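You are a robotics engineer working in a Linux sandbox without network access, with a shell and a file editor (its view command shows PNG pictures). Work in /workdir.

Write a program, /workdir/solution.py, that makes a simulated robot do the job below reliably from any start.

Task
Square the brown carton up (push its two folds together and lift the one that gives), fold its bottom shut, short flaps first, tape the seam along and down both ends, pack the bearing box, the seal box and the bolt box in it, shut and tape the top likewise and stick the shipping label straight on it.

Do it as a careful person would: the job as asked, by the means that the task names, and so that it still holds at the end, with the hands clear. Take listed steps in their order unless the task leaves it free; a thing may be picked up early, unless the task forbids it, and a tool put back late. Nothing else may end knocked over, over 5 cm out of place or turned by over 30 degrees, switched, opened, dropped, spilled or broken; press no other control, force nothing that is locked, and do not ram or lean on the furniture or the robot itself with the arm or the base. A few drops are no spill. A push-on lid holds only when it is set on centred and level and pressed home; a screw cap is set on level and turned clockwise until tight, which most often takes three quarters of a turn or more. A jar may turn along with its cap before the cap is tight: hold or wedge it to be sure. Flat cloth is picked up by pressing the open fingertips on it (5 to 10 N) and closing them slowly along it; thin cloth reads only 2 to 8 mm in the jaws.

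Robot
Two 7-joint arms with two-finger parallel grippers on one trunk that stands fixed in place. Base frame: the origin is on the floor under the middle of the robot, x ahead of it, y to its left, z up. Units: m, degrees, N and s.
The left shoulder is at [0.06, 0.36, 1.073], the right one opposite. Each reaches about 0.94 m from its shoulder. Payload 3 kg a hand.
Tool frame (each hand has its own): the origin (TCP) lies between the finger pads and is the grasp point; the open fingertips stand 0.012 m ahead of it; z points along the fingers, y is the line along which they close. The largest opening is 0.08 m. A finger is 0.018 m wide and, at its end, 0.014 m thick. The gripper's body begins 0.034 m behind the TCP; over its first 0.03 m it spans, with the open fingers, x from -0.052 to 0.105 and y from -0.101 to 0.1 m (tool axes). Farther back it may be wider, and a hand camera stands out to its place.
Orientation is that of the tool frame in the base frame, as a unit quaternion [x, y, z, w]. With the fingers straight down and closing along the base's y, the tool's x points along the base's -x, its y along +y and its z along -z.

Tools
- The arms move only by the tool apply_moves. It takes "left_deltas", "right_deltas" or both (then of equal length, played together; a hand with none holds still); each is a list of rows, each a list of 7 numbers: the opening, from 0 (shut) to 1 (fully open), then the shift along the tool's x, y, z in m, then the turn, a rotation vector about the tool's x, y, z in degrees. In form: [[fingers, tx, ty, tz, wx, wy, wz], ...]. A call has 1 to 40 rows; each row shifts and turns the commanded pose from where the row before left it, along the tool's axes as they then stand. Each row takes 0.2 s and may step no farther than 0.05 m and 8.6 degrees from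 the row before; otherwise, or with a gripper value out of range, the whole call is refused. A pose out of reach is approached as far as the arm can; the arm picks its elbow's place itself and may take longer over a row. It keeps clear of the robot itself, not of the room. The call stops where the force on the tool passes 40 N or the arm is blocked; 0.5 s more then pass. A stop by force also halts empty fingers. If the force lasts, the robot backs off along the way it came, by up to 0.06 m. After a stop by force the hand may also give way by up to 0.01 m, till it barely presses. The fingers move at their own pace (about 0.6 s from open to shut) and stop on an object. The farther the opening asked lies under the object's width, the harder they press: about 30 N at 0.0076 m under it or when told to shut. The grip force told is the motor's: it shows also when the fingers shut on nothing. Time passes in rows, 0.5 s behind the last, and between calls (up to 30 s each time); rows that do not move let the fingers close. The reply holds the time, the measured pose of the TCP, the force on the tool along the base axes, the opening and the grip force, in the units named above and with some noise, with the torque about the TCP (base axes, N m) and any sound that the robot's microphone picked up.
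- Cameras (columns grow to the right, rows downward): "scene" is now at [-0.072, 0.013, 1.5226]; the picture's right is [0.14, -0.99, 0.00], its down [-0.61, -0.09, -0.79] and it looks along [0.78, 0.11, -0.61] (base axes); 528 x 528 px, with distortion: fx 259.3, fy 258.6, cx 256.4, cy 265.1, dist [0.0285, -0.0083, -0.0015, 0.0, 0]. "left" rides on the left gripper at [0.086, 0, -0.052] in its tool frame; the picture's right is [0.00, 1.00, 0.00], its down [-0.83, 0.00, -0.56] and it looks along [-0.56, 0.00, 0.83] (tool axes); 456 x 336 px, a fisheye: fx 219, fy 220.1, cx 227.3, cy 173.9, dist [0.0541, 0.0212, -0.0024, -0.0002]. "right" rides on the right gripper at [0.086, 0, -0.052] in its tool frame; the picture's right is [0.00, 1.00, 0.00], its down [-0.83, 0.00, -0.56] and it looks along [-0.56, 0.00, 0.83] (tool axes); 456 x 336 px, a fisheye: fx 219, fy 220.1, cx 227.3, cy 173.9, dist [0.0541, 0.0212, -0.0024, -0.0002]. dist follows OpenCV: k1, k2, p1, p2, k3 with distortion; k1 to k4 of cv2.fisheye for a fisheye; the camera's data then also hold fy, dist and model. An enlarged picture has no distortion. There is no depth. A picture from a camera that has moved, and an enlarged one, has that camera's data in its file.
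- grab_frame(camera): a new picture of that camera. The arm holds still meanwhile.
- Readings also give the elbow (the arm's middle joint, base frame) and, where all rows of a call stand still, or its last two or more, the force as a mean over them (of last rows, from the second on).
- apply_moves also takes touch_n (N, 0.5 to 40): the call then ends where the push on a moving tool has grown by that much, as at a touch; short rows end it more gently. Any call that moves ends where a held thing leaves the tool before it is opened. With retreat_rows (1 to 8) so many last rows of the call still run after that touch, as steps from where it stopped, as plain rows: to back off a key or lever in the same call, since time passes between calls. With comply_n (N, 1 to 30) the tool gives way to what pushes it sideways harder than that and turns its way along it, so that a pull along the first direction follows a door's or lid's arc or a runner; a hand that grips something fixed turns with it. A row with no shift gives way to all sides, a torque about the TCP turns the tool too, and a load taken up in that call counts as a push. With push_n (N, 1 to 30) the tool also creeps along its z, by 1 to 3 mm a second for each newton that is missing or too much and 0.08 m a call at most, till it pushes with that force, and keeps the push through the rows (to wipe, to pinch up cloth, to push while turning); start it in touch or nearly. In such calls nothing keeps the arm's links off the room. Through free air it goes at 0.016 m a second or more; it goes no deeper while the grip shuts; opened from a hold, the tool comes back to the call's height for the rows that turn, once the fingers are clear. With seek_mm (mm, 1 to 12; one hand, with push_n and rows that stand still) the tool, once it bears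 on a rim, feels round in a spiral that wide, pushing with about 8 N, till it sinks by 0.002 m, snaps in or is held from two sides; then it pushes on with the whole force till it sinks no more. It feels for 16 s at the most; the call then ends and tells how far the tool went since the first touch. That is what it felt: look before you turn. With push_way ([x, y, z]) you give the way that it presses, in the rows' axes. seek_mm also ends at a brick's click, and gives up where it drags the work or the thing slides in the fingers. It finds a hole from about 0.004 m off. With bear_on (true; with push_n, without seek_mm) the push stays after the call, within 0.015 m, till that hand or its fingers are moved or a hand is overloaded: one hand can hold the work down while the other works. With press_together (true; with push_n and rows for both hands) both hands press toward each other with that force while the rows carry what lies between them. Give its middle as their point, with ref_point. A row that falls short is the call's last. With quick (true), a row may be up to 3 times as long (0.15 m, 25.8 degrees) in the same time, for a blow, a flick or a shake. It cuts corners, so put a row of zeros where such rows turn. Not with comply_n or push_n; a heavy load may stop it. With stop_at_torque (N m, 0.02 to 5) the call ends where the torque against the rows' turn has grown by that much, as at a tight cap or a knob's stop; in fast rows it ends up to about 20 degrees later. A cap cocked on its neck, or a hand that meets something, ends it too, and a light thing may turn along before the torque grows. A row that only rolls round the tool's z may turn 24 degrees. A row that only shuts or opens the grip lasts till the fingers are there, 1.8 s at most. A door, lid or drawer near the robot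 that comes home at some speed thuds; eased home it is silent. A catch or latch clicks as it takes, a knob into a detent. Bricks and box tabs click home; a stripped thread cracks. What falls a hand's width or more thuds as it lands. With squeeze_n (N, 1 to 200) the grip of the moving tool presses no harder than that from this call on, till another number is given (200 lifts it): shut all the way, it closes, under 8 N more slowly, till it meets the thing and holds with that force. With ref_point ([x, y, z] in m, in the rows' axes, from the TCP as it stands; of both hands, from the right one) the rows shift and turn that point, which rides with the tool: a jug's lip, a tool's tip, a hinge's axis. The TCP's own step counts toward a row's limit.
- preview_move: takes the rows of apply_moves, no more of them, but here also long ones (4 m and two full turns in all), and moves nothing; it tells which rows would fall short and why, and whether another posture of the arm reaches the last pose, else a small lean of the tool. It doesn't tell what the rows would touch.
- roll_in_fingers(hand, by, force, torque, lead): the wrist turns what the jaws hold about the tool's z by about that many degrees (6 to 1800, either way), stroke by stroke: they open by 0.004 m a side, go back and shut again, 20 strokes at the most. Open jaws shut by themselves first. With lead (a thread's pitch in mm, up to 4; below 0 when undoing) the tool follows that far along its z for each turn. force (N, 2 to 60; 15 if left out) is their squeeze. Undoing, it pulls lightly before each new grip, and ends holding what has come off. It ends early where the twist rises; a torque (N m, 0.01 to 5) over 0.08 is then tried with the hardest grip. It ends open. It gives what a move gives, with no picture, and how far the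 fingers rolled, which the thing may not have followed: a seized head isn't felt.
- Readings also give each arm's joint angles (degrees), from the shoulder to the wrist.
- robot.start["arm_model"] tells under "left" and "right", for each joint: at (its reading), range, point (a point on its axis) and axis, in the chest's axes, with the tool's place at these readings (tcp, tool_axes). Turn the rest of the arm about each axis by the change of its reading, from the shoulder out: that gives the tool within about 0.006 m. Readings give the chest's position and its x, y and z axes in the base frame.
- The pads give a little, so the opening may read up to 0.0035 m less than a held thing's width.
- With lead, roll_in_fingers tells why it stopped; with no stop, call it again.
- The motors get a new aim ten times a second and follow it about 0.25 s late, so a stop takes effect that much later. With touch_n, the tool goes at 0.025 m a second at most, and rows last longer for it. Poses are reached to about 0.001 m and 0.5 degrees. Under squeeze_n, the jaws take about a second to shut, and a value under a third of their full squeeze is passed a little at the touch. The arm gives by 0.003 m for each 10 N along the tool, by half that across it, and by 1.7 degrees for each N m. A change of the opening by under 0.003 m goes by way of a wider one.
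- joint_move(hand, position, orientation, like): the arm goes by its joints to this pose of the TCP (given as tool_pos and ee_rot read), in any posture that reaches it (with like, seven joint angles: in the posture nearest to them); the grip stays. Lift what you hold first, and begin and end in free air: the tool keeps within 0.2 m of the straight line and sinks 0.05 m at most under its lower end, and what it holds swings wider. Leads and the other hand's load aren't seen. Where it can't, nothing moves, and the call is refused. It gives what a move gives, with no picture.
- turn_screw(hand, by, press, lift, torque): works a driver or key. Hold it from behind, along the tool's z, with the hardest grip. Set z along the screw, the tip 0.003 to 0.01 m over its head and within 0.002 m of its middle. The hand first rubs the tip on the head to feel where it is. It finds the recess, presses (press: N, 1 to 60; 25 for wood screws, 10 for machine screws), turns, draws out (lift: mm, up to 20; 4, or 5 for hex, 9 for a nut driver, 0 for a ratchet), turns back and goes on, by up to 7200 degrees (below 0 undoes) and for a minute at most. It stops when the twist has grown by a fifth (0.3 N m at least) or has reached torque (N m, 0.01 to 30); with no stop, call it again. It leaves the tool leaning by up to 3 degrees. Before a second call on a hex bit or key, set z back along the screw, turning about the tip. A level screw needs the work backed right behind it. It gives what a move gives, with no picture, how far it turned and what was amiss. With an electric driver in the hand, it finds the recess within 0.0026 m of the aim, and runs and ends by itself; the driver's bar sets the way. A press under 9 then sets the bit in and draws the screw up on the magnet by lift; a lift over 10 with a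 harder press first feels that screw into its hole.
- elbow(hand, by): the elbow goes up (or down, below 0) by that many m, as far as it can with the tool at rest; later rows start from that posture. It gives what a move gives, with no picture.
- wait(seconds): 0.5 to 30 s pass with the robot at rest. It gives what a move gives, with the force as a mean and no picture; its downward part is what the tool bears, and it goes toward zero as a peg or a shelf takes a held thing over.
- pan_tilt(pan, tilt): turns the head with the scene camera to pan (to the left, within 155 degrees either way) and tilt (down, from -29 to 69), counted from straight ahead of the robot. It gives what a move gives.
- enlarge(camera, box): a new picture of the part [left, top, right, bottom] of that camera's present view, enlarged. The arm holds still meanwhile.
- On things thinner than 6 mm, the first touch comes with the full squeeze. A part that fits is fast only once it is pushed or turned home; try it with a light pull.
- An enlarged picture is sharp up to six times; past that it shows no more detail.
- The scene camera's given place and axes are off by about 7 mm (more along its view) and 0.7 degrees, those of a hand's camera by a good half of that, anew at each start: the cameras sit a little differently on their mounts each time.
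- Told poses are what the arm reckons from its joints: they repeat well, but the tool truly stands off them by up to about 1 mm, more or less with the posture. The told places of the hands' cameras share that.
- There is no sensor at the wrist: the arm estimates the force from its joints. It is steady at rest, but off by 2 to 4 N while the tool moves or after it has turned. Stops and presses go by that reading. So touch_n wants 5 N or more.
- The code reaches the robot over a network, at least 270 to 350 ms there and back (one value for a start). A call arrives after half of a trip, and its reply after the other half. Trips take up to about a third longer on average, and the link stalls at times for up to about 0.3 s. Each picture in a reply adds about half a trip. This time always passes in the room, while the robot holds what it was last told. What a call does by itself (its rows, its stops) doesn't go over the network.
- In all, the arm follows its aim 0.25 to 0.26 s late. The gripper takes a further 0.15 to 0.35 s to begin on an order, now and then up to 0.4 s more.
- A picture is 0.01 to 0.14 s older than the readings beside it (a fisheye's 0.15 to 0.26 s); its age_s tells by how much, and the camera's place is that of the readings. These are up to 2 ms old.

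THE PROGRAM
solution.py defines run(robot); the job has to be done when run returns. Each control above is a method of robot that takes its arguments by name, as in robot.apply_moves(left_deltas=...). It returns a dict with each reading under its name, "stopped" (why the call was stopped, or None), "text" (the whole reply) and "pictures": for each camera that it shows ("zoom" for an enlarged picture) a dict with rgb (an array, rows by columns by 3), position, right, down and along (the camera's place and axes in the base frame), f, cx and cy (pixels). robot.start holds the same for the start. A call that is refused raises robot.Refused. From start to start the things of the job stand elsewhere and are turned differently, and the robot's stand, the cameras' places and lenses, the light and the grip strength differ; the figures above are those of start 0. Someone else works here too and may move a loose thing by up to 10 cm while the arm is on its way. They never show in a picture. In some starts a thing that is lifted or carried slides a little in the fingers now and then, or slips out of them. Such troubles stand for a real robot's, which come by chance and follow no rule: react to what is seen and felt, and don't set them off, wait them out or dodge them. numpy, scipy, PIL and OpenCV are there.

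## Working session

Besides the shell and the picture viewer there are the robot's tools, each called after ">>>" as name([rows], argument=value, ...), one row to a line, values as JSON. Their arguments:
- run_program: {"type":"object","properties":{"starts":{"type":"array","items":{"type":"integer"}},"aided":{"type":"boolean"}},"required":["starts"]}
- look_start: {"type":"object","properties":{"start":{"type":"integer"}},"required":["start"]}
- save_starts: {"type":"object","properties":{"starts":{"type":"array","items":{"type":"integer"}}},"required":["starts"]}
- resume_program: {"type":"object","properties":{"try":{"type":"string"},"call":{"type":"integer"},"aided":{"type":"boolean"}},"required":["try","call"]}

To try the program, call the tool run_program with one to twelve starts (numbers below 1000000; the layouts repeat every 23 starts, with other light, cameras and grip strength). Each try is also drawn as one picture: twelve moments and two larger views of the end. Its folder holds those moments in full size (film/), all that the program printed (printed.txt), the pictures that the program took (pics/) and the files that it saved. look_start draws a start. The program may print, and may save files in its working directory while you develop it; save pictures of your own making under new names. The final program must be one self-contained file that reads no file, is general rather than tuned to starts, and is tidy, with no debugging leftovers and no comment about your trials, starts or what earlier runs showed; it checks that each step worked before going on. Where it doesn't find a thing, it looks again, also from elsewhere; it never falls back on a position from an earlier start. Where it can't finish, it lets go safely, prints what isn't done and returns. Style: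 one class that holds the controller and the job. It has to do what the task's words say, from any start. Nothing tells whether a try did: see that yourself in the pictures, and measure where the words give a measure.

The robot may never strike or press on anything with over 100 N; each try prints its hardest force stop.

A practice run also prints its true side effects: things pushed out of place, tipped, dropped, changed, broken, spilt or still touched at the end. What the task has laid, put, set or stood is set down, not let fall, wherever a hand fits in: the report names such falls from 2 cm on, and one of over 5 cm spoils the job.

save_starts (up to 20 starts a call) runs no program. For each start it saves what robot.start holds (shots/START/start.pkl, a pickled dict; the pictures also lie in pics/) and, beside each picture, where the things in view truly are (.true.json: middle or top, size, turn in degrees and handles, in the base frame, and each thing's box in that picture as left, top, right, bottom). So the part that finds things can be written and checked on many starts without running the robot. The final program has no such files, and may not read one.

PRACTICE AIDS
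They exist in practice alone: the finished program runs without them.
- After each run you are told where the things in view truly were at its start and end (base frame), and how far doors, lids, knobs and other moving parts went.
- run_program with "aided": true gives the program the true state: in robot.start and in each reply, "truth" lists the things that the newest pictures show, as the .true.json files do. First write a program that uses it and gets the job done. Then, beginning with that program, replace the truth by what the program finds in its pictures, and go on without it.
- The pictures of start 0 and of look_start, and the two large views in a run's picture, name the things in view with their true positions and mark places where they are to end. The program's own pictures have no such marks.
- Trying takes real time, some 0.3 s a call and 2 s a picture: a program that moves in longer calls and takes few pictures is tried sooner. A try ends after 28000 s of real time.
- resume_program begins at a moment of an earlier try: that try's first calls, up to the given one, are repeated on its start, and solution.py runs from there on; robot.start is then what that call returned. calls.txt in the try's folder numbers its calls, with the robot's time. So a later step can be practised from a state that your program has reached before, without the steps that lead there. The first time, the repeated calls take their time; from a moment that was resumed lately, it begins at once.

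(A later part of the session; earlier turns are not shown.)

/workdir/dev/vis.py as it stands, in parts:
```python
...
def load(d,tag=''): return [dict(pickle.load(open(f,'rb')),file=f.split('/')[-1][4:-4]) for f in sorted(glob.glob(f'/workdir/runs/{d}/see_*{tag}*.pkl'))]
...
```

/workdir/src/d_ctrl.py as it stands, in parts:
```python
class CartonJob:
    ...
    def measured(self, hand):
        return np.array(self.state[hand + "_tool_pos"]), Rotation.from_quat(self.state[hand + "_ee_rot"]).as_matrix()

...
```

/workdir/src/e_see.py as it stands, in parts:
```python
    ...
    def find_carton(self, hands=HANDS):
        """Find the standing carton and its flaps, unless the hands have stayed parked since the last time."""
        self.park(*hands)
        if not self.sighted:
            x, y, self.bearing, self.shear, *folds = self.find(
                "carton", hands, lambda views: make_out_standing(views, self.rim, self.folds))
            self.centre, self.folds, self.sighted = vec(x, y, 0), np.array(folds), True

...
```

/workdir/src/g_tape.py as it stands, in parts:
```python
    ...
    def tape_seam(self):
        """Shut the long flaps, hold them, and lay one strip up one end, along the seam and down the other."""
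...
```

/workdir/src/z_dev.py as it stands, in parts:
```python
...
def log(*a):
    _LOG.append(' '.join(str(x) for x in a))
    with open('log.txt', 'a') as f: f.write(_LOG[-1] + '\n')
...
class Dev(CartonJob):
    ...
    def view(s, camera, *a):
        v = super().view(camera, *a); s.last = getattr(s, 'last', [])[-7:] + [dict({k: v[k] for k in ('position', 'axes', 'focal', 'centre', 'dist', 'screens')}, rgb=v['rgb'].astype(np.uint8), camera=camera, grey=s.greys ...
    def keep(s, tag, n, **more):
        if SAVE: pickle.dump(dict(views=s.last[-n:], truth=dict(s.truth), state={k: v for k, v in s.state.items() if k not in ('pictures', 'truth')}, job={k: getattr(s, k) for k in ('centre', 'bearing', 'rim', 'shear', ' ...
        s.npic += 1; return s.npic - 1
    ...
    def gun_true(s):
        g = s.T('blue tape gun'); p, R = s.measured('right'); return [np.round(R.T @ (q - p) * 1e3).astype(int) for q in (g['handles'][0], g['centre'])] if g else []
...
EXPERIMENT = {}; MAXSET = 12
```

```bash
cd /workdir && cat src/a_head.py
```

```text
"""Set up, tape, pack, shut and label a carton with a two-armed robot.

Lengths are in metres and angles in degrees, in the robot's base frame.  A pose is a pair of
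a position and a matrix whose columns are the tool's axes.  The carton's `bearing` is the
direction across its seam: 0 when the seam runs from left to right, 90 when it runs ahead.
"""
import contextlib
import heapq
import itertools
import math
from functools import lru_cache, partial

import cv2
import numpy as np
from scipy.ndimage import binary_fill_holes
from scipy.spatial.transform import Rotation

X, Y, Z = np.eye(3)
HANDS = ("left", "right")
CAMERAS = (*HANDS, "scene")
ATTEMPTS = 8

# The bench: its height, how far left the arms and how near a box may go, and where the carton is worked on.
TABLE = 0.74
BENCH_DEPTH, BENCH_SPAN = (0.5, 1.02), (-0.6, 0.6)
LEFT_LIMIT, NEAREST_PLACE = 0.50, 0.59
FULL_STRETCH = 0.712
WORK_SPOT = np.array([0.66, -0.06, 0.0])
PACKING_SPOT = np.array([0.648, -0.052, 0.0])
GUN_SPOT = np.array([0.72, -0.36, 0.0])
TAPING_BEARING, SLIDING_PITCH = 60.0, 12.0

# The carton, measured between its folds, and the height of its upper long flaps' hinges.
LENGTH, WIDTH, HEIGHT, FLAP, BOARD = 0.21, 0.15, 0.101, 0.075, 0.0036
SHORT_FLAP_DROP, SLOT = 0.004, 0.003
RIM_BOTTOM_UP, RIM_UPRIGHT = 0.9165, 0.8435
CREASE_TIME = 12.0

# What is packed, from the bottom of the pile up: length, width and height.
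BOXES = {"bearing box": (0.056, 0.056, 0.024), "seal box": (0.052, 0.052, 0.020), "bolt box": (0.085, 0.045, 0.034)}
PILE_OFFSET, HOVER = 0.008, 0.95

# How the hand may stand on a box to drag it: the azimuth of its camera, and whether it leans toward it or away.
DRAGGING_STANCES = ((-35, -1), (-15, -1), (0, -1), (15, -1), (50, -1), (90, -1), (50, 1), (90, 1), (130, 1))

# The label and its feeder, in axes at the label's middle: x from its free end to the feeder's back.
LABEL_LENGTH, LABEL_WIDTH, LABEL_HEIGHT = 0.114, 0.076, 0.815
STRIP, PINCH_DEPTH, LABEL_OFFSET = LABEL_LENGTH / 3, 0.015, 0.035
FEEDER_OFFSET, FEEDER_SIZE = 0.026, (0.118, 0.120, 0.075)

# The hand: fingertip ahead of the tool point, wrist behind it, half a finger's width, its thickness, the full opening.
TIP, WRIST, HALF_FINGER, PAD, SPAN = 0.012, 0.207, 0.009, 0.014, 0.08

# The forearm as balls: how far each lies back from the wrist's joint, and aside along that joint's axis.
FOREARM_BALLS, FOREARM_RADIUS = ((0, 0), (0, 0.045), (0, 0.09), (0.07, 0.07), (0.14, 0.05), (0.2, 0)), 0.056

# The tape gun, in axes at its grasp point: x to its nose, z up as it lies on the table.
ROLLER, ROLLER_RADIUS = np.array([0.175, -0.033, 0.0]), 0.012
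HANDLE, HANDLE_SIZE = np.array([-0.0545, 0.0, 0.0]), np.array([0.127, 0.021, 0.028])
HUB, HUB_RADIUS, HANDLE_HEIGHT = np.array([0.07, 0.026, 0.023]), 0.0367, 0.769
BUTT, BUTT_TO_NOSE = np.array([-0.1, 0.0, 0.0]), 0.29
GUN_IN_TOOL = Rotation.from_euler("y", 173, degrees=True).as_matrix()

# Taping: the gun's lean on the two ends, and the height of the elbow that keeps the joints off their stops.
FIRST_WALL_LEAN, LAST_WALL_LEAN, TAPING_ELBOW = 57, -80, 1.25

# The gun is carried so low that the bench keeps its nose from sinking far.  To be turned over, it is
# hung by its butt at some height, in a grip (N) that lets it swing.
GUN_LIFT, HANGING, LIGHT_GRIP = 0.011, 1.065, 15

# Seeing: the mesh of a search, and the shares of an outline that make a good and a usable fit.
CELL, GOOD_FIT, FAIR_FIT = 0.003, 0.78, 0.6

# A lens without distortion, written as a fisheye: the series of the tangent.
PLAIN_LENS = (1 / 3, 2 / 15, 17 / 315, 62 / 2835)

# The carton's flaps: the near and the far long one, then the short ones.
LONG, SHORT = slice(0, 2), slice(2, 4)

# Arm postures that keep the joints off their stops and the arms apart through each step.
POSTURES = {
    "park": ((10, 0, 10, 115, 0, 65, -45), (10, 15, 10, 95, 0, 70, -85)),
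    "flat": ((8, 16, 13, 93, -4, 72, -67), (-5, 10, 15, 101, -3, 70, -78)),
    "tip": ((60, 7, -40, 118, 80, 35, -143), (91, 26, -93, 122, 91, 65, -151)),
    "short": ((13, 13, 3, 103, 45, 61, -6), (10, 10, -8, 105, 40, 68, -12)),
    "slide": (None, (10, 10, 15, 102, 0, 70, -100)),
    "long": ((-7, 28, 40, 81, -18, 77, -81), (81, 26, -87, 112, 60, 68, -94)),
    "turn": ((28, 50, -36, 64, 66, 100, -139), (62, -7, -51, 140, 77, 19, -118)),
    "spread": ((21, 26, 7, 97, 13, 51, -71), (10, 22, 10, 105, 4, 49, -70)),
}


# ---------------------------------------------------------------------------- geometry

def vec(*values):
    return np.array(values, float)


def unit(vector):
    return vector / np.linalg.norm(vector)


def sin(degrees):
    return math.sin(math.radians(degrees))


def cos(degrees):
    return math.cos(math.radians(degrees))


def heading(degrees):
    return vec(cos(degrees), sin(degrees), 0)


def rotation(axis, degrees):
    return Rotation.from_rotvec(unit(axis) * math.radians(degrees)).as_matrix()


def wrap(degrees, period=360.0):
    return (degrees + period / 2) % period - period / 2


def at_height(point, height):
    return vec(point[0], point[1], height)


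def shifted(pose, shift):
    return pose[0] + shift, pose[1]


def lifted(pose, height):
    return at_height(pose[0], height), pose[1]


def leaning(side, lean=0.0, up=Z):
    """Tool axes with the fingers against `up`, the camera toward `side` and the wrist leaning there."""
    z = -(side * sin(lean) + up * cos(lean))
    x = side * cos(lean) - up * sin(lean)
    return np.column_stack([x, np.cross(z, x), z])


def fingertips(point, axes, offset=0.0):
    """The pose that has the fingers' end faces on `point`, `offset` along tool x from their middle."""
    return point - axes @ vec(offset, 0, TIP), axes


def steps_between(start, goal, step, turn):
    angle = math.degrees(Rotation.from_matrix(start[1].T @ goal[1]).magnitude())
    return max(1, math.ceil(max(np.linalg.norm(goal[0] - start[0]) / step, angle / turn) - 1e-6))


def interpolate(start, goal, count):
    twist = Rotation.from_matrix(start[1].T @ goal[1]).as_rotvec()
    return [(start[0] + (goal[0] - start[0]) * k, start[1] @ Rotation.from_rotvec(twist * k).as_matrix())
            for k in np.arange(1, count + 1) / count]


def densify(way, step=0.03, turn=8.0):
    path = way[:1]
    for start, goal in zip(way, way[1:]):
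        path += interpolate(start, goal, steps_between(start, goal, step, turn))
    return path


def flap_axes(outward, fold, up=Z):
    """The direction from a flap's hinge to its edge, and its outer normal; it stands at fold 0."""
    return up * cos(fold) - outward * sin(fold), outward * cos(fold) + up * sin(fold)


def on_flap_edge(hinge, outward, fold, lean, press):
    """The fingers' end faces bearing down on a flap's edge, which pins the carton to the table."""
    along, normal = flap_axes(outward, fold)
    return fingertips(hinge + along * (FLAP - press) + normal * BOARD, leaning(outward, lean))


def on_flap_face(hinge, outward, fold, radius, axes, gap=0.0):
    """The shut fingertips against a flap's outer face, `radius` from its hinge."""
    along, normal = flap_axes(outward, fold)
    reach = HALF_FINGER * abs(axes[:, 0] @ normal) + PAD * abs(axes[:, 1] @ normal)
    return fingertips(hinge + along * radius + normal * (BOARD + gap + reach), axes)


def clamp(centre, across, half, pitch):
    """Both hands on opposite walls, `half` from the centre, the wrists pitched toward the robot."""
    up = Z * cos(pitch) + np.cross(Z, across) * sin(pitch)
    return [fingertips(centre + side * half, leaning(side, 45, up), -HALF_FINGER) for side in (across, -across)]


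def fold_pinch(middle, bearing, angle, press=None):
    """Both hands on the two outer folds of the carton while it is opened to `angle`.

    It rests on its lowest fold.  At first only the left fold is lifted, then the hands level out.
    """
    level = math.degrees(math.atan2(LENGTH * sin(angle), WIDTH + LENGTH * cos(angle)))
    roll = level * np.interp(angle, [12, 45], [0, 1])
    if press is None:
        press = np.interp(angle, [9, 25, 45], [0.012, 0.007, 0.003])
    side = heading(bearing + 90)
    left = (side * cos(angle - roll) + Z * sin(angle - roll)) * LENGTH
    right = (Z * sin(roll) - side * cos(roll)) * WIDTH
    lowest = at_height(middle - (left + right) / 2, TABLE + BOARD + np.interp(angle, [12, 45], [0, 0.004]))
    outside = unit(left - right) * (BOARD * sin(angle / 2) - 0.0005 - press)
    contact = vec(-HALF_FINGER, 0, np.interp(angle, [5, 30], [0.0045, 0]))
    poses = []
    for fold, axes in ((left + outside, leaning(side, np.interp(angle, [40, 110], [0, 25]))),
                       (right - outside, leaning(-side, np.interp(angle, [60, 110], [0, 10])))):
        point = lowest + fold - axes @ contact
        poses.append((at_height(point, max(point[2], TABLE + TIP + 0.001)), axes))
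    return poses


def block(centre, bearing, size):
    """An upright solid standing on the table: its middle, its axes and its half sizes."""
    return at_height(centre, TABLE + size[2] / 2), rotation(Z, bearing), np.array(size) / 2


def beam(start, end, radius):
    """A square solid round the line between two points."""
    along = unit(end - start)
    aside = unit(np.cross(along, Y))
    return ((start + end) / 2, np.column_stack([along, aside, np.cross(along, aside)]),
            vec(np.linalg.norm(end - start) / 2 + radius / 2, radius, radius))


def hand_blocks(pose, opening):
    """The solids of a hand: body, rear boss, camera, its bracket, the wrist and the fingers."""
    parts = [((0, 0, -0.067), (0.019, 0.1, 0.033)), ((-0.04, 0, -0.064), (0.012, 0.017, 0.018)),
             ((0.091, 0, -0.0675), (0.017, 0.012, 0.0165)), ((0.05, 0, -0.085), (0.03, 0.012, 0.012)),
             ((0, 0, -0.135), (0.044, 0.044, 0.03))]
    for side in (1, -1):
        parts += [((0, side * (opening + PAD) / 2, -0.004), (HALF_FINGER, PAD / 2, 0.016)),
                  ((0, side * (opening / 2 + 0.011), -0.027), (HALF_FINGER, 0.011, 0.007))]
    return [(pose[0] + pose[1] @ middle, pose[1], np.array(half)) for middle, half in parts]


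def clearance(solids, obstacles, rise=0.0):
    """The least gap between solids, which may rise, and obstacles, by separating axes; below zero if they overlap."""
    least = math.inf
    for (middle, axes, half), (other, other_axes, other_half) in itertools.product(solids, obstacles):
        apart = other - middle - Z * rise / 2
        if np.linalg.norm(apart) - np.linalg.norm(half) - np.linalg.norm(other_half) - rise / 2 > min(least, 0.03):
            continue
        edges = np.vstack([axes.T, other_axes.T, Z])
        ways = np.cross(edges[:, None], edges).reshape(-1, 3)
        lengths = np.linalg.norm(ways, axis=1)
        ways = ways[lengths > 0.01] / lengths[lengths > 0.01, None]
        least = min(least, np.max(np.abs(ways @ apart) - np.abs(ways @ edges.T) @ [*half, *other_half, rise / 2]))
    return least


def shortest_route(start, onward, is_goal):
    """The cheapest chain of stops from a start to a goal; onward(*stop) lists the next ones with their costs."""
    queue, reached = [(0.0, [start])], set()
    while queue:
        cost, route = heapq.heappop(queue)
        if route[-1] not in reached:
            reached.add(route[-1])
            if is_goal(*route[-1]):
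                return route[1:]
            for extra, stop in onward(*route[-1]):
                heapq.heappush(queue, (cost + extra, [*route, stop]))
    return None
```

```bash
cd /workdir && cat build.py && ls runs/068_start70/ | head -40 && cat exp/x8.py && cat dry.sh
```

```text
#!/usr/bin/env python3
"""build.py [--from TRY STEP] [--to STEP] [--exp file] [--dev file] [--final] [--nosave] [--quiet]: puts src/ together as solution.py"""
import sys, glob, base64, re, py_compile
a=sys.argv[1:]; opt=lambda k,n=1:a[a.index(k)+1:a.index(k)+1+n] if k in a else None
src=''.join(open(f).read() for f in sorted(glob.glob('/workdir/src/[a-j]_*.py')))
if '--final' in a: src+=open('/workdir/src/k_run.py').read()
else:
    state,first='',0
    if opt('--from',2):
        t,first=opt('--from',2); d=glob.glob(f'/workdir/runs/{t}*' if '_' in t else f'/workdir/runs/{int(t):03d}_*')[0]; f=glob.glob(f'{d}/state_{first}_*.pkl')[0]
        state=base64.b64encode(open(f,'rb').read()).decode(); tt=float(f.split('_')[-1][:-4])
        calls=[l.split() for l in open(d+'/calls.txt') if re.match(r'\s*\d+ ',l)]
        n=min(calls,key=lambda c:abs(float(c[1])-tt)); print('resume',d.split('/')[-1],'call',n)
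    if opt('--first'): first=opt('--first')[0]
    src+=open('/workdir/src/'+(opt('--dev') or ['z_dev.py'])[0]).read()
    src+=f"STATE={state!r}\nFIRST,LAST={first},{(opt('--to') or [99])[0]}\nSAVE={'--nosave' not in a}\nVERBOSE={'--quiet' not in a}\n"
    if opt('--exp'): src+=open(opt('--exp')[0]).read()
open('/workdir/solution.py','w').write(src); py_compile.compile('/workdir/solution.py',doraise=True)
calls.txt
film
film.png
log.txt
pics
printed.txt
see_000_carton.pkl
see_001_confcarton.pkl
see_002_carton.pkl
see_003_confcarton.pkl
see_004_carton.pkl
see_005_confcarton.pkl
see_006_carton.pkl
see_007_confcarton.pkl
see_008_carton.pkl
see_009_confcarton.pkl
see_010_carton.pkl
see_011_confcarton.pkl
see_012_carton.pkl
see_013_confcarton.pkl
see_014_carton.pkl
see_015_tapegun.pkl
see_016_conftapegun.pkl
see_017_held.pkl
see_018_carton.pkl
see_019_carton.pkl
see_020_confcarton.pkl
see_021_carton.pkl
see_022_confcarton.pkl
see_023_carton.pkl
see_024_confcarton.pkl
see_025_carton.pkl
see_026_confcarton.pkl
see_027_carton.pkl
see_028_confcarton.pkl
see_029_carton.pkl
see_030_label.pkl
see_031_bearingbox.pkl
see_032_sealbox.pkl
see_033_boltbox.pkl
def tilt_test(job):
    job.find_carton(); job.slide_between_hands(90, WORK_SPOT)
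    half, pitch = WIDTH / 2 + BOARD, SLIDING_PITCH
    spot = at_height(WORK_SPOT, 0.825); off = 0.825 - (RIM_UPRIGHT - HEIGHT / 2 + 0.001)
    job.move_both(*[clamp(spot, Y, half + 0.018, a) for a in np.linspace(pitch, -56, 12)])
    side = at_height(spot, TABLE + BOARD + LENGTH / 2)
    job.tip(spot, Y, half, (-56, 34), 0.90, side)
    def look(tag):
        job.view('scene', at_height(WORK_SPOT, 0.87)); log('LOOK', tag, job.truth.get('shipping label'))
    look('90')
    job.move_both(*[clamp(side, Y, half + 0.018, a) for a in np.linspace(34, -56, 12)])
    job.move_both(clamp(side, Y, half - 0.005, -56), step=0.008)
    up = at_height(side, 0.925)
    job.move_both(clamp(up, Y, half - 0.005, -56), step=0.02)
    for a0, a1 in ((-56, -26), (-26, -6)):
        job.move_both(*[clamp(up, Y, half - 0.005, a) for a in np.linspace(a0, a1, 6)]); job.call('wait', seconds=3); look(str(a1 + 146))
    job.move_both(*[clamp(up, Y, half - 0.005, a) for a in np.linspace(-6, -56, 9)])
    job.move_both(clamp(side + Z * 0.01, Y, half - 0.005, -56), step=0.02); job.move_both(clamp(side, Y, half - 0.005, -56), step=0.004)
    job.move_both(clamp(side, Y, half + 0.018, -56), step=0.008)
    job.move_both(*[clamp(side, Y, half + 0.018, a) for a in np.linspace(-56, 34, 12)])
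    job.tip(side, Y, half, (34, -56), 0.90, spot)
    job.move_both(*[clamp(spot, Y, half + 0.018, a) for a in np.linspace(-56, pitch, 12)])
    job.find_carton(); job.turn_to(TAPING_BEARING)
def label_test(job):
    job.press_label = lambda: job.move(right=job.on_label(0.025, 0.012), step=0.005)
    job.find_carton(); job.stick_label(); del job.press_label
    job.withdraw(HANDS); log('labelled', job.is_labelled())
    tilt_test(job)
    job.press_label(); log('labelled', job.is_labelled())
    tilt_test(job)
EXPERIMENT[14] = label_test
#!/bin/bash
cd /tmp; rm -f log.txt; python3 - "$@" <<'P'
import sys,runpy; sys.path.insert(0,'/workdir/dev'); import dry, numpy as np
G=runpy.run_path('/workdir/solution.py'); Dev=G['Dev']; G=Dev.move.__globals__; globals().update({k:v for k,v in G.items() if k[0]!='_'}); r=dry.Dry(); r.pan_tilt=lambda **k:r.reply(); r.grab_frame=lambda **k:dict(r.reply(),pictures={'scene':0}); G['optics']=lambda *a:0; Dev.roll_tape=lambda s,*a:CartonJob.roll_tape(s,*a)+['rip']
Dev.give=lambda s,h:np.array([0,.005 if h=='left' else -.005,.002])
def pto(s,st,inw): s.roll_tape(np.array(st)+np.array([*inw,0])*0.005); return np.array([*inw,0])*0.005
Dev.press_tape_on=pto; Dev.is_taped=lambda s:0; Dev.confirm=lambda *a:None; Dev.view=lambda *a:None; Dev.gun_in_hand=lambda s:(np.zeros(3),rotation(Y,float(os.environ.get("PITCH",0)))@GUN_IN_TOOL); G["search_lying"]=lambda *a:(.66,0,0); Dev.label_in_hand=lambda s:s.label_hold
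def find(s,name,hands,mo):
    if os.environ.get('ALT'):
        it=iter((0,0,0,1)); CartonJob.find(s,name,hands,lambda v:(0,next(it)))
    if name=='carton': return (*s.centre[:2],s.bearing,s.shear,*([] if s.lying else s.folds))
    return {'tape gun':eval(os.environ.get('GUN','(.724,-.379,10,0)')),'label':(.815,.335,0),'bearing box':(.65,.34,87),'seal box':(.66,.24,87),'bolt box':(.91,.175,87) if not hasattr(s,'dragged') else (.8,.17,87)}[name]
Dev.find=find; G['fit_outline']=lambda *a,**k:(FITS.append((np.ones(21),1)),FITS[-1])[1]
def persist(s,name,done,action,hands=HANDS):
    if name.startswith('squaring'):
        s.centre=vec(.7,0,0); s.bearing=10; s.park(); s.square_up(); s.centre=WORK_SPOT.copy(); s.bearing=0; s.park(); s.square_up(); s.park(); s.square_up(); s.park(); return
    if name.startswith('sliding'):
        c={k:v.cell_contents for k,v in zip(done.__code__.co_freevars,done.__closure__)}
        if not done(): action(); s.centre,s.bearing=c['spot'].copy(),c['bearing']; s.find_carton()
        return
    if name.startswith('packing'): r.held=BOXES[name[12:]][1]
    if not s.lying and hands==HANDS: s.find_carton()
    action(); r.held=.022
    if name.startswith('turning'): s.bearing=90
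    if name.startswith('sticking'): s.park()
Dev.persist=persist; db=Dev.drag_box
def drag(s,*a): db(s,*a); s.dragged=1
Dev.drag_box=drag
try: G['run'](r)
finally: print(open('log.txt').read())
P
```

```bash
cd /workdir && cat src/c_vision.py
```

```text
# ---------------------------------------------------------------------------- shapes of the things

def carton_boards(corners, axis, upper, lower):
    """Each wall with its upper and lower flap, round four inner corners at half height; long walls first."""
    boards = []
    for index, (first, second) in enumerate(((0, 1), (2, 3), (1, 2), (3, 0))):
        span = corners[second] - corners[first]
        length, side = np.linalg.norm(span), unit(span)
        outward = np.cross(side, axis)
        middle, half = corners[first] + span / 2 + outward * BOARD / 2, HEIGHT / 2 - SHORT_FLAP_DROP * (index > 1)
        boards.append((middle, np.column_stack([axis, outward, side]), vec(half, BOARD / 2, (length - SLOT) / 2)))
        for up, folds in ((axis, upper), (-axis, lower)):
            edge, normal = flap_axes(outward, folds[index], up)
            boards.append((middle + up * half + edge * FLAP / 2, np.column_stack([edge, normal, side]),
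                           vec(FLAP / 2, BOARD / 2, length / 2 - SLOT)))
    return boards


def lying_shape(x, y, bearing, shear):
    """The carton on one long wall, opened to `shear`: 0 is flat and 90 is square."""
    side = heading(bearing + 90)
    rise = (Z * sin(shear) - side * cos(shear)) * WIDTH
    left, right = (at_height(vec(x, y, 0) + (side * sign * LENGTH - rise) / 2, TABLE + BOARD) for sign in (1, -1))
    return carton_boards([left, right, right + rise, left + rise], -heading(bearing), [0] * 4, [0] * 4)


def standing_shape(rim, x, y, bearing, shear, *folds):
    """The carton with its upper flaps at their folds; bottom up, it stands on its other flaps."""
    middle, along, across = vec(x, y, rim - HEIGHT / 2), heading(bearing + 90), heading(bearing + 90 - shear)
    corners = [middle + (along * a * LENGTH + across * b * WIDTH) / 2 for a, b in ((1, -1), (-1, -1), (-1, 1), (1, 1))]
    return carton_boards(corners, Z, folds, [0 if rim == RIM_BOTTOM_UP else 90] * 4)


def lying_gun(x, y, bearing, overturned=False):
    """The grasp point and the axes of the tape gun on the bench; overturned, it rests on its butt and its roll."""
    if overturned:
        return vec(x, y, HANDLE_HEIGHT - 0.004), rotation(Z, bearing) @ rotation(Y, -4) @ rotation(X, 180)
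    return vec(x, y, HANDLE_HEIGHT), rotation(Z, bearing)


def gun_shape(point, axes):
    """The blue parts of the tape gun: its handle, then its roll's hub as a star of bars.

    On the overturned gun a plate covers the handle's end and all but a sliver of the hub.
    """
    if axes[2, 2] < -0.5:
        return [(point + axes @ (HANDLE - X * 0.007), axes, HANDLE_SIZE / 2 - X * 0.007),
                (point + axes @ (HUB * (1, 1, -1) + Y * 0.024), axes, vec(0.024, 0.009, 0.001))]
    bar = HUB_RADIUS * vec(0.994, 0.198, 0.03)
    return [(point + axes @ HANDLE, axes, HANDLE_SIZE / 2),
            *[(point + axes @ HUB, axes @ rotation(Z, angle), bar) for angle in np.arange(0, 180, 22.5)]]


def label_shape(x, y, bearing, height=LABEL_HEIGHT):
    return [(vec(x, y, height), rotation(Z, bearing), vec(LABEL_LENGTH / 2, LABEL_WIDTH / 2, 0.0002))]


def hanging_shape(pinch, axes, droop):
    """The label held by its first strip, with the other two hanging down from it by `droop`."""
    fold, hanging = pinch + axes[:, 0] * (STRIP - PINCH_DEPTH), axes @ rotation(Y, droop)
    return [(fold - axes[:, 0] * STRIP / 2, axes, vec(STRIP / 2, LABEL_WIDTH / 2, 0.0002)),
            (fold + hanging[:, 0] * STRIP, hanging, vec(STRIP, LABEL_WIDTH / 2, 0.0002))]


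def feeder_shape(x, y, bearing):
    return [block(vec(x, y, 0) + heading(bearing) * FEEDER_OFFSET, bearing, FEEDER_SIZE)]


# ---------------------------------------------------------------------------- pictures

def optics(picture, lens):
    """The place, the axes and the lens of the camera that took a picture."""
    return {"position": np.array(picture["position"]),
            "axes": np.column_stack([picture["right"], picture["down"], picture["along"]]),
            "focal": vec(picture["f"], picture.get("fy", picture["f"])),
            "centre": vec(picture["cx"], picture["cy"]), "dist": lens}


def remounted(view, mount):
    """A view with its camera shifted (m) and turned (rad) by the errors of its mount."""
    return dict(view, position=view["position"] + view["axes"] @ mount[:3],
                axes=view["axes"] @ Rotation.from_rotvec(mount[3:]).as_matrix())


def hidden_by(solids, views):
    return [dict(view, screens=[*view["screens"], *solids]) for view in views]


def project(view, points):
    """Where points fall in a view's picture."""
    local = (points - view["position"]) @ view["axes"]
    radius = np.hypot(local[..., 0], local[..., 1]) + 1e-9
    angle = np.arctan2(radius, local[..., 2])
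    bent = angle * np.polyval([*view["dist"][::-1], 1], np.minimum(angle, 1.6) ** 2)
    return local[..., :2] * (bent / radius)[..., None] * view["focal"] + view["centre"]


def sample(image, pixels):
    """An image's values at a list or a grid of places between its pixels."""
    values = cv2.remap(image, np.array(pixels, np.float32, ndmin=3), None, cv2.INTER_LINEAR)
    return values.reshape(pixels.shape[:-1] + image.shape[2:])


def bench_grid(height, span=BENCH_SPAN):
    x, y = np.meshgrid(np.arange(*BENCH_DEPTH, CELL), np.arange(*span, CELL), indexing="ij")
    return np.stack([x, y, np.full_like(x, height)], -1)


def log_colours(rgb):
    return np.log(cv2.GaussianBlur(rgb, (0, 0), 0.7) + 4)


def on_bench(view, image):
    """The values that an image has where the view shows the bench, or what stands on it."""
    points = bench_grid(TABLE)[20:-25:3, 25:-25:3]
    return sample(image, project(view, points))[in_sight(view, points)]


def bench_grey(view):
    """The bench's colour, which tells the camera's colour cast: the commonest that is not warm like cardboard."""
    shades = on_bench(view, log_colours(view["rgb"]))
    warmth = shades[:, 0] - shades[:, 2]
    return np.median(shades[np.abs(warmth - np.percentile(warmth, 15)) < 0.08], axis=0)


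def colour_layers(view, grey):
    """How much each pixel has of each thing's colour, from 0 to 1."""
    def ramp(values, low, high):
        return np.clip((values - low) / (high - low), 0, 1)

    def without_print(layer):
        return cv2.morphologyEx(layer, cv2.MORPH_CLOSE, np.ones((5, 5)))

    def filled(layer, gap):
        disc = cv2.getStructuringElement(cv2.MORPH_ELLIPSE, (gap, gap))
        return np.float32(binary_fill_holes(cv2.morphologyEx(np.uint8(layer > 0.5), cv2.MORPH_CLOSE, disc)))

    red, green, blue = np.moveaxis(log_colours(view["rgb"]) - grey, 2, 0)
    pale = ramp(np.maximum(np.abs(red - green), np.abs(blue - green)), 0.25, 0.12)
    bench = pale * (np.abs(green - np.percentile([0, *on_bench(view, green)], 60) + 0.03) < 0.3)
    level = cv2.GaussianBlur(bench * green, (0, 0), 25) / (cv2.GaussianBlur(bench, (0, 0), 25) + 1e-4)
    white = ramp(green - level, 0.12, 0.28) * pale
    hues = (ramp(blue - red, 0.25, 0.55), ramp(green - np.maximum(red, blue), 0.15, 0.35),
            ramp(2 * (red - green) - (red - blue), 0.25, 0.55))
    board = ramp(red - blue, 0.22, 0.4)
    return {"carton": board, "not carton": 1 - board,
            "lying carton": filled(board, 11), "standing carton": filled(board, 41),
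            "tape gun": hues[0], "label": without_print(white),
            **{name: without_print(np.maximum(hue, 0.7 * white)) for name, hue in zip(BOXES, hues)}}


def first_hit(origin, points, solids):
    """Where the sight line to each point first meets a solid, as a share of the way to the point."""
    nearest = np.full(points.shape[:-1], np.inf)
    for middle, axes, half in solids:
        start, way = (origin - middle) @ axes, (points - origin) @ axes + 1e-12
        low, high = (-half - start) / way, (half - start) / way
        enter, leave = np.minimum(low, high).max(axis=-1), np.maximum(low, high).min(axis=-1)
        nearest = np.where((enter < leave) & (enter > 0), np.minimum(nearest, enter), nearest)
    return nearest


def in_sight(view, points):
    seen = sample(view["field"], project(view, points)) > 0.99
    seen[seen] = first_hit(view["position"], points[seen], view["screens"]) > 1
    return seen


def edge_marks(solids, spacing):
    """Marks along the edges of solids: each mark's solid, its place in half sizes, and its edge's axis."""
    marks = []
    for index, (_, _, half) in enumerate(solids):
        for axis in range(3):
            count = int(2 * half[axis] / spacing)
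            marks += [(index, (*corner[:axis], (2 * k + 1) / count - 1, *corner[axis:]), axis)
                      for corner in itertools.product((1, -1), repeat=2) for k in range(count)]
    return [np.array(column) for column in zip(*marks)]


def marked_points(solids, owners, places):
    middles, axes, halves = (np.array(column)[owners] for column in zip(*solids))
    return middles + np.einsum("nij,nj->ni", axes, places * halves)


def outline(view, solids, marks):
    """The marks on the solids' outline in a view, their pixels, the outward normals there and the metres a pixel."""
    def covered(rays):
        return np.isfinite(first_hit(view["position"], rays, solids))

    owners, places, directions = marks
    points = marked_points(solids, owners, places)
    along = np.array([axes for _, axes, _ in solids])[owners, :, directions]
    aside = np.cross(along, points - view["position"]) * 0.001
    left, right = covered(points + aside), covered(points - aside)
    aside[left] *= -1
    clear_cut = covered(points - aside * 16) & ~covered(points + aside * 16)
    chosen = np.flatnonzero((left != right) & clear_cut & in_sight(view, points))
    points = points[chosen]
    pixels = project(view, points)
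    tangents = project(view, points + along[chosen] * 0.001) - pixels
    normals = tangents[:, ::-1] * (1, -1) / (np.linalg.norm(tangents, axis=1, keepdims=True) + 1e-9)
    normals *= np.sign((normals * (project(view, points + aside[chosen]) - pixels)).sum(axis=1))[:, None]
    return chosen, pixels, normals, np.linalg.norm(points - view["position"], axis=1) / view["focal"][0]


def find_edges(view, colour, pixels, normals, reach):
    """How far out along each normal a colour ends, in pixels, and whether it ends there at all."""
    offsets = np.arange(-reach - 3, reach + 3.1, 0.5)
    lines = [pixels[:, None] + normals[:, None] * offsets[:, None] + normals[:, None, ::-1] * (slide, -slide)
             for slide in (-1.5, 0, 1.5)]
    share, rgb = (np.mean([sample(view[layer], line) for line in lines], axis=0) for layer in (colour, "rgb"))
    drop, contrast = share[:, :-8] - share[:, 8:], np.linalg.norm(rgb[:, 3:-5] - rgb[:, 5:-3], axis=2)
    offsets = offsets[4:-4]
    best = np.argmax(drop * np.exp(-0.5 * (offsets / reach) ** 2), axis=1)
    contrast *= np.abs(offsets - offsets[best][:, None]) <= 2
    weights = np.maximum(contrast - 0.6 * contrast.max(axis=1, keepdims=True), 0) + 1e-9
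    return weights @ offsets / weights.sum(axis=1), drop[np.arange(len(best)), best] > 0.35


def fit_outline(scene, colour, guess, spread, reaches=(0.016, 0.01, 0.006, 0.004, 0.003, 0.003), spacing=0.008):
    """Lay a shape's outline on the edges of a colour; scene(*values) gives the views and the shape.

    `spread` is how far each value may be off its guess.  Gives the values, and the share of the
    outline that then lies on an edge.
    """
    guess, spread = np.array(guess, float), np.array(spread, float)
    marks, change, agreement = edge_marks(scene(*guess)[1], spacing), np.zeros(len(guess)), 0.0
    for reach in reaches:
        views, solids = scene(*guess + change * spread)
        nudged = [scene(*guess + (change + nudge) * spread) for nudge in np.eye(len(guess)) * 0.01]
        slopes, misses, total = [], [], 0
        for index, view in enumerate(views):
            chosen, pixels, normals, sizes = outline(view, solids, marks)
            if len(chosen):
                offsets, found = find_edges(view, colour, pixels, normals, max(2, round(reach / np.median(sizes))))
                moved = [project(others[index], marked_points(shape, marks[0][chosen], marks[1][chosen])) - pixels
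                         for others, shape in nudged]
                slopes += list(np.einsum("knj,nj,n->nk", moved, normals, sizes)[found] / 0.01)
                misses += list((offsets * sizes)[found])
                total += len(chosen)
        if len(misses) < 10:
            return guess, 0.0
        slopes, misses, step = np.array(slopes), np.array(misses), np.zeros(len(guess))
        for scale in np.geomspace(reach, max(reach / 5, 0.001), 8):
            weighted = slopes.T / (scale ** 2 + (misses - slopes @ step) ** 2)
            step = np.linalg.solve(weighted @ slopes + np.eye(len(guess)), weighted @ misses - change)
        change += step
        agreement = np.sum(np.abs(misses - slopes @ step) < 0.0025) / total
    return guess + change * spread, agreement


def search(views, colour, solids, heights, bearings, span=BENCH_SPAN, farthest=BENCH_DEPTH[1]):
    """The place and bearing at which a colour best fills the solids' footprint at all `heights`, and only that."""
    layers = []
    for view, height in itertools.product(views, heights):
        points = bench_grid(height, span)
        layers.append(np.where(in_sight(view, points), sample(view[colour], project(view, points)), np.nan))
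    corners = np.array([[middle + axes @ (half * (a, b, 0)) for a, b in ((1, 1), (1, -1), (-1, -1), (-1, 1))]
                        for middle, axes, half in solids])
    size, best = int(np.linalg.norm(corners[..., :2], axis=2).max() / CELL) + 5, (-math.inf,)
    plan = np.pad(np.nan_to_num(np.fmin.reduce(layers), nan=0.25).astype(np.float32), size)
    for bearing in bearings:
        inside = np.zeros((2 * size + 1, 2 * size + 1), np.float32)
        for polygon in corners @ rotation(Z, bearing).T:
            cv2.fillConvexPoly(inside, np.round(polygon[:, 1::-1] / CELL + size).astype(np.int32), 1)
        around = cv2.dilate(inside, np.ones((9, 9))) - inside
        scores = cv2.matchTemplate(plan, inside / inside.sum() - around / around.sum() * 0.7, cv2.TM_CCORR)
        row, column = np.unravel_index(scores[:round((farthest - BENCH_DEPTH[0]) / CELL)].argmax(), scores.shape)
        best = max(best, (scores[row, column], BENCH_DEPTH[0] + row * CELL, span[0] + column * CELL, bearing))
    return best[1:]


# ---------------------------------------------------------------------------- making things out in views

def best_fit(fits):
    """The first of some fits that agrees well, else the best of them."""
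    best = (None, -1.0)
    for fit in fits:
        best = max(best, fit, key=lambda pair: pair[1])
        if best[1] > GOOD_FIT:
            break
    return best


def search_lying(views, shear):
    """Roughly the x, y and bearing of the lying carton, if it is opened to `shear`."""
    top = TABLE + BOARD + WIDTH * sin(shear)
    width, heights = (LENGTH, (TABLE, (TABLE + top) / 2, top)) if shear > 45 else (LENGTH + WIDTH, (top,))
    return search(views, "lying carton", [block(0 * X, 0, (HEIGHT + 2 * FLAP, width, 0))], heights, range(-45, 46, 3))


def make_out_lying(views, expected):
    """The lying carton's x, y, bearing and shear."""
    def fit(shear):
        return fit_outline(lambda *values: (views, lying_shape(*values)), "carton",
                           (*search_lying(views, shear), shear), (0.02, 0.02, 5, 10))

    return best_fit(fit(shear) for shear in (expected, 2, 85, 20, 65, 40, 110))


def make_out_standing(views, rim, expected):
    """The standing carton's x, y, bearing, shear and folds; a flap that makes no outline keeps its expected fold."""
    def fit(guess, **options):
        return fit_outline(lambda *values: (views, standing_shape(rim, *values)), "carton", guess,
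                           (0.02, 0.02, 5, 2, 8, 8, 8, 8), **options)

    body = block(0 * X, 0, (WIDTH + BOARD, LENGTH + BOARD, 0))
    place = search(views, "standing carton", [body], np.linspace(TABLE, rim, 4), range(-44, 136, 4))
    values, agreement = fit((*place, 90, *expected))
    for flap in range(4, 8):
        if agreement < GOOD_FIT:
            trials = [fit([*values[:flap], fold, *values[flap + 1:]], reaches=(0.012, 0.004), spacing=0.016)
                      for fold in (-40, -20, 0, 25, 55, 90)]
            better = fit(max(trials, key=lambda trial: trial[1])[0], reaches=(0.006, 0.004, 0.003))
            if better[1] > agreement + 0.04:
                values, agreement = better
    return values, agreement


def shows_tape(view, run, across):
    """Whether the carton is warmer in colour on both sides of a line than it is farther out."""
    red, _, blue = np.moveaxis(log_colours(view["rgb"]), 2, 0)
    lines = np.linspace(*run, 20) + np.outer((-0.007, 0.007, -0.055, -0.045, 0.045, 0.055), across)[:, None]
    warmth = sample(red - blue, project(view, lines))
    return np.mean(warmth[:2] - np.median(warmth[2:], axis=0) > 0.25) > 0.7


def make_out_thing(views, colour, shape, height, bearings, *area):
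    """The x, y and bearing of a small thing whose top is at `height`; shape(x, y, bearing) gives its solids.

    Its lowest edges are left out, as in the shade they look like the bench.
    """
    place = search(views, colour, shape(0, 0, 0), [height], bearings, *area)
    views = hidden_by([block(WORK_SPOT, 0, (2, 2, 0.014))], views)
    return fit_outline(lambda *values: (views, shape(*values)), colour, place, (0.01, 0.01, 8),
                       reaches=(0.008, 0.005, 0.004, 0.003), spacing=0.004)


def make_out_gun(views):
    """The tape gun's x, y and bearing, and whether it is overturned; a view that hides its hub tells nothing."""
    def fit(overturned):
        def shape(*place):
            return gun_shape(*lying_gun(*place, overturned))

        place, agreement = make_out_thing(views, "tape gun", shape, HANDLE_HEIGHT + 0.016, range(-130, 230, 5),
                                          (BENCH_SPAN[0], 0.05))
        return (*place, overturned), agreement * in_sight(views[0], shape(*place)[1][0][None]).item()

    return max(map(fit, (False, True)), key=lambda pair: pair[1])


def make_out_label(views):
    return make_out_thing(views, "label", label_shape, LABEL_HEIGHT, range(-75, 76, 5), (0.1, BENCH_SPAN[1]), 0.94)


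def make_out_box(views, name):
    size = BOXES[name]
    return make_out_thing(views, name, lambda x, y, bearing: [block(vec(x, y, 0), bearing, size)], TABLE + size[2],
                          range(0, 180, 6), (-0.15, BENCH_SPAN[1]))
```

```bash
cd /workdir && ls runs/068_start70/state_* | tr '\n' ' '; cat > exp/x9.py <<'E'
def watch_test(job):
    n = [0]
    def snap(tag):
        job.view('right'); job.view('scene', job.measured('right')[0]); k = job.keep('watch' + tag, 2); log('SNAP', k, tag, *job.gun_true())
    gih, pto, rc, mv = job.gun_in_hand, job.press_tape_on, job.round_corner, job.put_gun_back
    def a(): r = gih(); snap('up'); return r
    def b(*x): snap('before'); r = pto(*x); snap('pressed'); return r
    def c(*x): snap('rolled'); rc(*x)
    def d(): snap('cut'); mv()
    job.gun_in_hand, job.press_tape_on, job.round_corner, job.put_gun_back = a, b, c, d
    job.find_carton(); job.tape_seam()
    del job.gun_in_hand, job.press_tape_on, job.round_corner, job.put_gun_back
EXPERIMENT[13] = watch_test
E
./build.py --from 068_start70 13 --to 13 --exp exp/x9.py --quiet
```

```text
runs/068_start70/state_0_0.0.pkl runs/068_start70/state_10_677.5.pkl runs/068_start70/state_11_749.7.pkl runs/068_start70/state_12_771.0.pkl runs/068_start70/state_13_832.9.pkl runs/068_start70/state_14_1080.1.pkl runs/068_start70/state_15_1167.7.pkl runs/068_start70/state_16_1167.7.pkl runs/068_start70/state_1_21.6.pkl runs/068_start70/state_2_153.2.pkl runs/068_start70/state_3_192.6.pkl runs/068_start70/state_4_434.6.pkl runs/068_start70/state_5_434.6.pkl runs/068_start70/state_6_496.1.pkl runs/068_start70/state_7_541.2.pkl runs/068_start70/state_8_583.9.pkl runs/068_start70/state_9_631.6.pkl resume 068_start70 call ['380', '832.9', 's', 'apply_moves']
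```

>>> resume_program(try="068_start70", call=380, aided=true)

```text
start 70: the program ran to its end; ended at 1078 s after 114 calls; force stops 0; side effects: none; picture: runs/074_start70/film.png
truly, at the start (base frame, m): brown carton middle [0.667, 0.077, 0.742], turned -89.0 degrees; bearing box middle [0.609, 0.339, 0.752], turned -65.0 degrees; brown carton inside top [0.622, 0.076, 0.818], turned -89.0 degrees; seal box middle [0.66, 0.25, 0.75], turned -120.0 degrees; bolt box middle [0.894, 0.223, 0.757], turned -91.0 degrees; shipping label middle [0.788, 0.394, 0.815], turned -128.0 degrees; brown carton back bottom flap middle [0.581, -0.075, 0.751], turned to 0.0 degrees (shut 90.0, open 0.0); brown carton back wall middle [0.67, -0.073, 0.751], turned to 178.0 degrees (shut 90.0, open 0.0); brown carton front bottom flap middle [0.578, 0.075, 0.742], turned to 0.0 degrees (shut 90.0, open 0.0); brown carton left bottom flap middle [0.582, 0.105, 0.748], turned to 0.0 degrees (shut 90.0, open 0.0); brown carton left wall middle [0.666, 0.107, 0.748], turned to 2.0 degrees (shut 90.0, open 0.0); brown carton back top flap middle [0.758, -0.072, 0.751], turned to 0.0 degrees (shut 90.0, open 0.0); label feeder middle [0.808, 0.378, 0.777], turned -128.0 degrees; brown carton front top flap middle [0.756, 0.078, 0.742], turned to 0.0 degrees (shut 90.0, open 0.0); brown carton left top flap middle [0.751, 0.108, 0.748], turned to 0.0 degrees (shut 90.0, open 0.0)
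truly, at the end (base frame, m): brown carton middle [0.623, -0.132, 0.792], turned 150.0 degrees; bolt box middle [0.663, -0.057, 0.804], turned 60.0 degrees; shipping label middle [0.788, 0.394, 0.815], turned -128.0 degrees; brown carton back top flap middle [0.675, -0.029, 0.843], turned to 90.1 degrees (shut 90.0, open 0.0); blue tape gun middle [0.803, -0.326, 0.769], turned 37.0 degrees; brown carton back wall middle [0.695, 0.004, 0.792], turned to 92.5 degrees (shut 90.0, open 0.0); brown carton right top flap middle [0.6, -0.028, 0.839], turned to 89.8 degrees (shut 90.0, open 0.0); brown carton left top flap middle [0.717, -0.099, 0.839], turned to 89.8 degrees (shut 90.0, open 0.0); brown carton front top flap middle [0.642, -0.099, 0.843], turned to 90.1 degrees (shut 90.0, open 0.0); brown carton back bottom flap middle [0.675, -0.029, 0.742], turned to 90.0 degrees (shut 90.0, open 0.0); brown carton right wall middle [0.566, -0.01, 0.792], turned to 87.5 degrees (shut 90.0, open 0.0); brown carton left wall middle [0.751, -0.117, 0.792], turned to 87.5 degrees (shut 90.0, open 0.0); brown carton left bottom flap middle [0.717, -0.099, 0.745], turned to 89.7 degrees (shut 90.0, open 0.0); brown carton front bottom flap middle [0.642, -0.099, 0.742], turned to 90.0 degrees (shut 90.0, open 0.0); label feeder middle [0.808, 0.378, 0.777], turned -128.0 degrees; leaflet middle [1.1, 0.033, 0.873], turned -91.0 degrees
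truly, parts that move: brown carton back bottom flap turns from 90 (shut) to 0 (open) degrees: 0 at the start, -0.2 to 90.3 on the way, 90 at the end; brown carton back wall turns from 90 (shut) to 0 (open) degrees: 178 at the start, 45 to 178 on the way, 92.5 at the end; brown carton front bottom flap turns from 90 (shut) to 0 (open) degrees: 0 at the start, -0.1 to 90.4 on the way, 90 at the end; brown carton left bottom flap turns from 90 (shut) to 0 (open) degrees: 0 at the start, 0 to 110.3 on the way, 89.7 at the end; brown carton left wall turns from 90 (shut) to 0 (open) degrees: 2 at the start, 2 to 135 on the way, 87.5 at the end; brown carton back top flap turns from 90 (shut) to 0 (open) degrees: 0 at the start, -78.3 to 90.3 on the way, 90.1 at the end; brown carton front top flap turns from 90 (shut) to 0 (open) degrees: 0 at the start, -78.3 to 90.4 on the way, 90.1 at the end; brown carton left top flap turns from 90 (shut) to 0 (open) degrees: 0 at the start, -75.3 to 106.8 on the way, 89.8 at the end
```

```bash
cd /workdir && grep -E "SNAP|HANDLE" runs/074_start70/log.txt; python3 - <<'P'
import pickle,glob,cv2,numpy as np
fs=sorted(glob.glob('runs/074_start70/see_*watch*.pkl')); ims=[]
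for f in fs:
    d=pickle.load(open(f,'rb')); im=d['views'][0]['rgb'].copy(); cv2.putText(im,f.split('_')[-1][5:-4],(5,20),0,.6,(255,0,0),2); ims.append(im)
while len(ims)%3: ims.append(ims[0]*0)
cv2.imwrite('/tmp/m.png',np.vstack([np.hstack(ims[i:i+3]) for i in range(0,len(ims),3)])[...,::-1])
P
```

```text
    HANDLE 64 [-4.5 -1.2  0.4] a0.99 [57.5  0.7  7.2] [-34.8  18.   -4.2]
SNAP 65 up [58  1  7] [-35  18  -4]
SNAP 66 before [57  1  7] [-36  19  -4]
SNAP 67 pressed [58  0  8] [-35  18  -4]
SNAP 68 rolled [58  0  8] [-35  18  -4]
SNAP 69 before [58  0  8] [-35  17  -4]
SNAP 70 pressed [58  0  8] [-35  18  -4]
SNAP 71 rolled [58  0  8] [-35  17  -4]
SNAP 72 before [57  0  8] [-36  17  -3]
SNAP 73 pressed [58 -1  8] [-35  17  -3]
SNAP 74 cut [59  1  8] [-34  17  -4]
```

View /tmp/m.png

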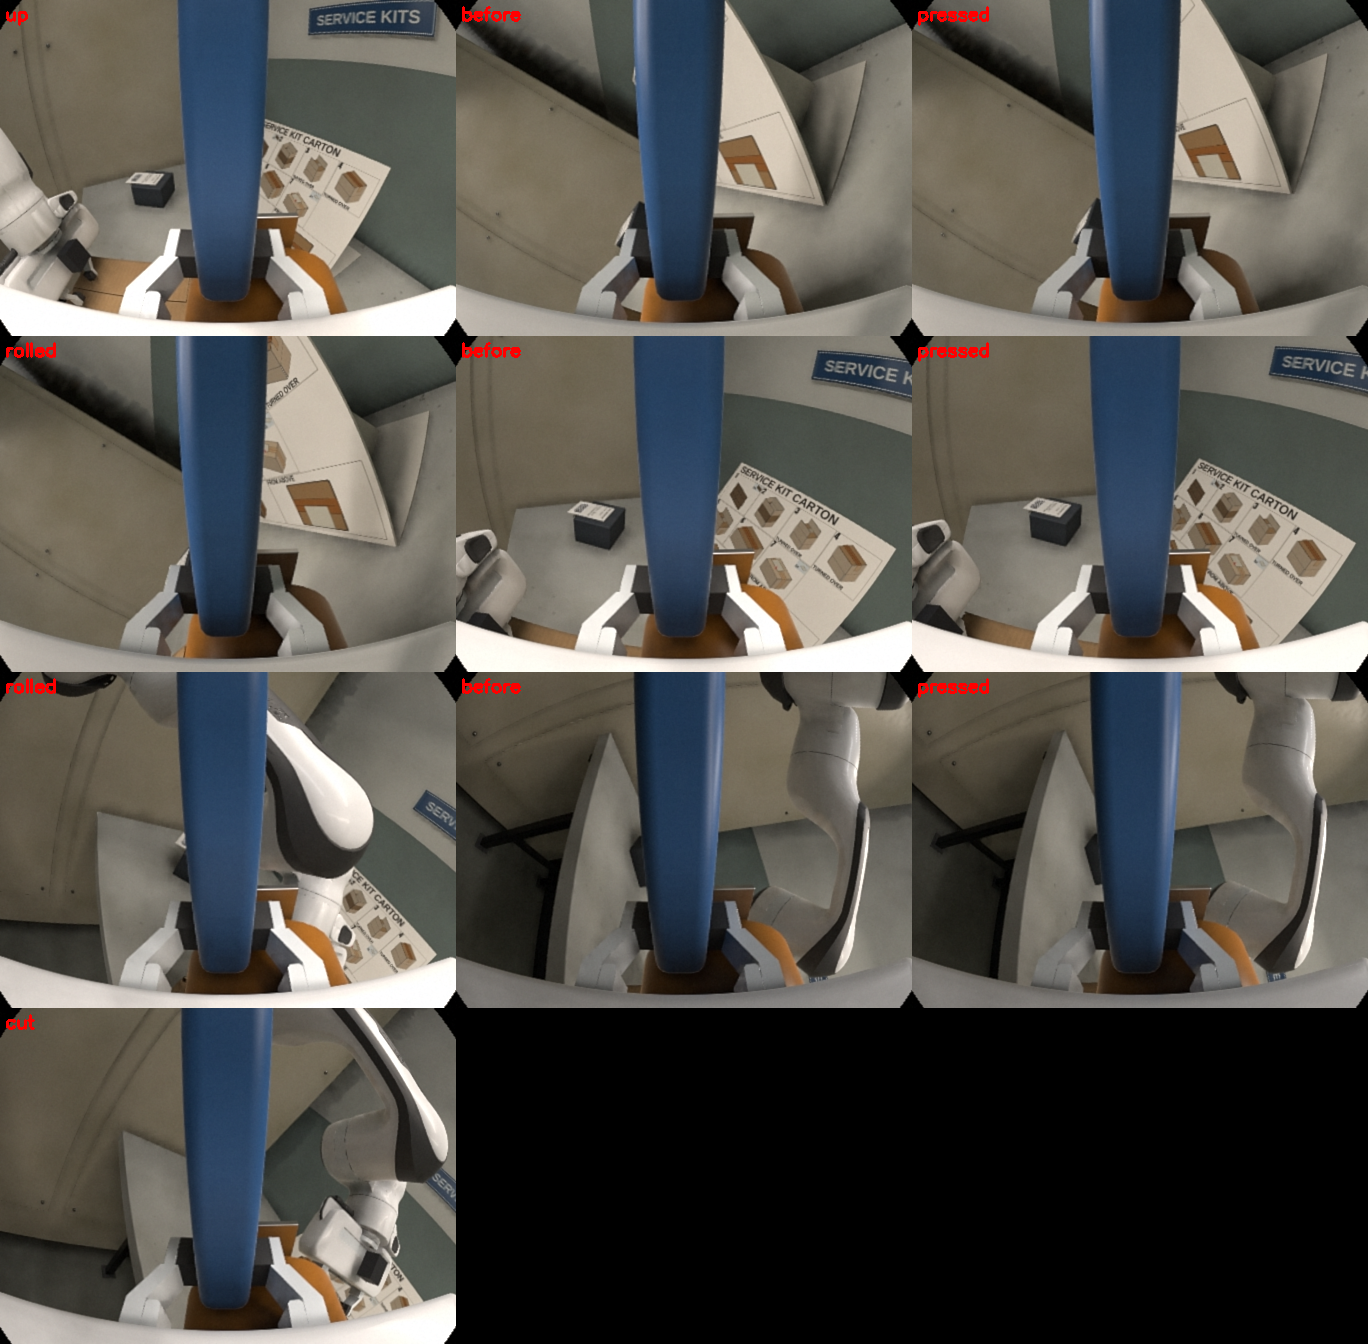

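```bash
cd /workdir && python3 - <<'P'
import pickle,glob,cv2,numpy as np
fs=sorted(glob.glob('runs/074_start70/see_*watch*.pkl')); ims=[]
for f in fs:
    if 'pressed' in f: continue
    d=pickle.load(open(f,'rb')); im=cv2.resize(d['views'][1]['rgb'],(380,380),interpolation=cv2.INTER_AREA); cv2.putText(im,f.split('_')[-1][5:-4],(5,20),0,.6,(255,0,0),2); ims.append(im)
im=cv2.imread('runs/073_start115/pics/552_right.png')[...,::-1]; ims.append(np.pad(im[:,38:418],((0,44),(0,0),(0,0))))
cv2.imwrite('/tmp/m.png',np.vstack([np.hstack(ims[i:i+4]) for i in range(0,len(ims),4)])[...,::-1])
P
```

```text
(no output)
```

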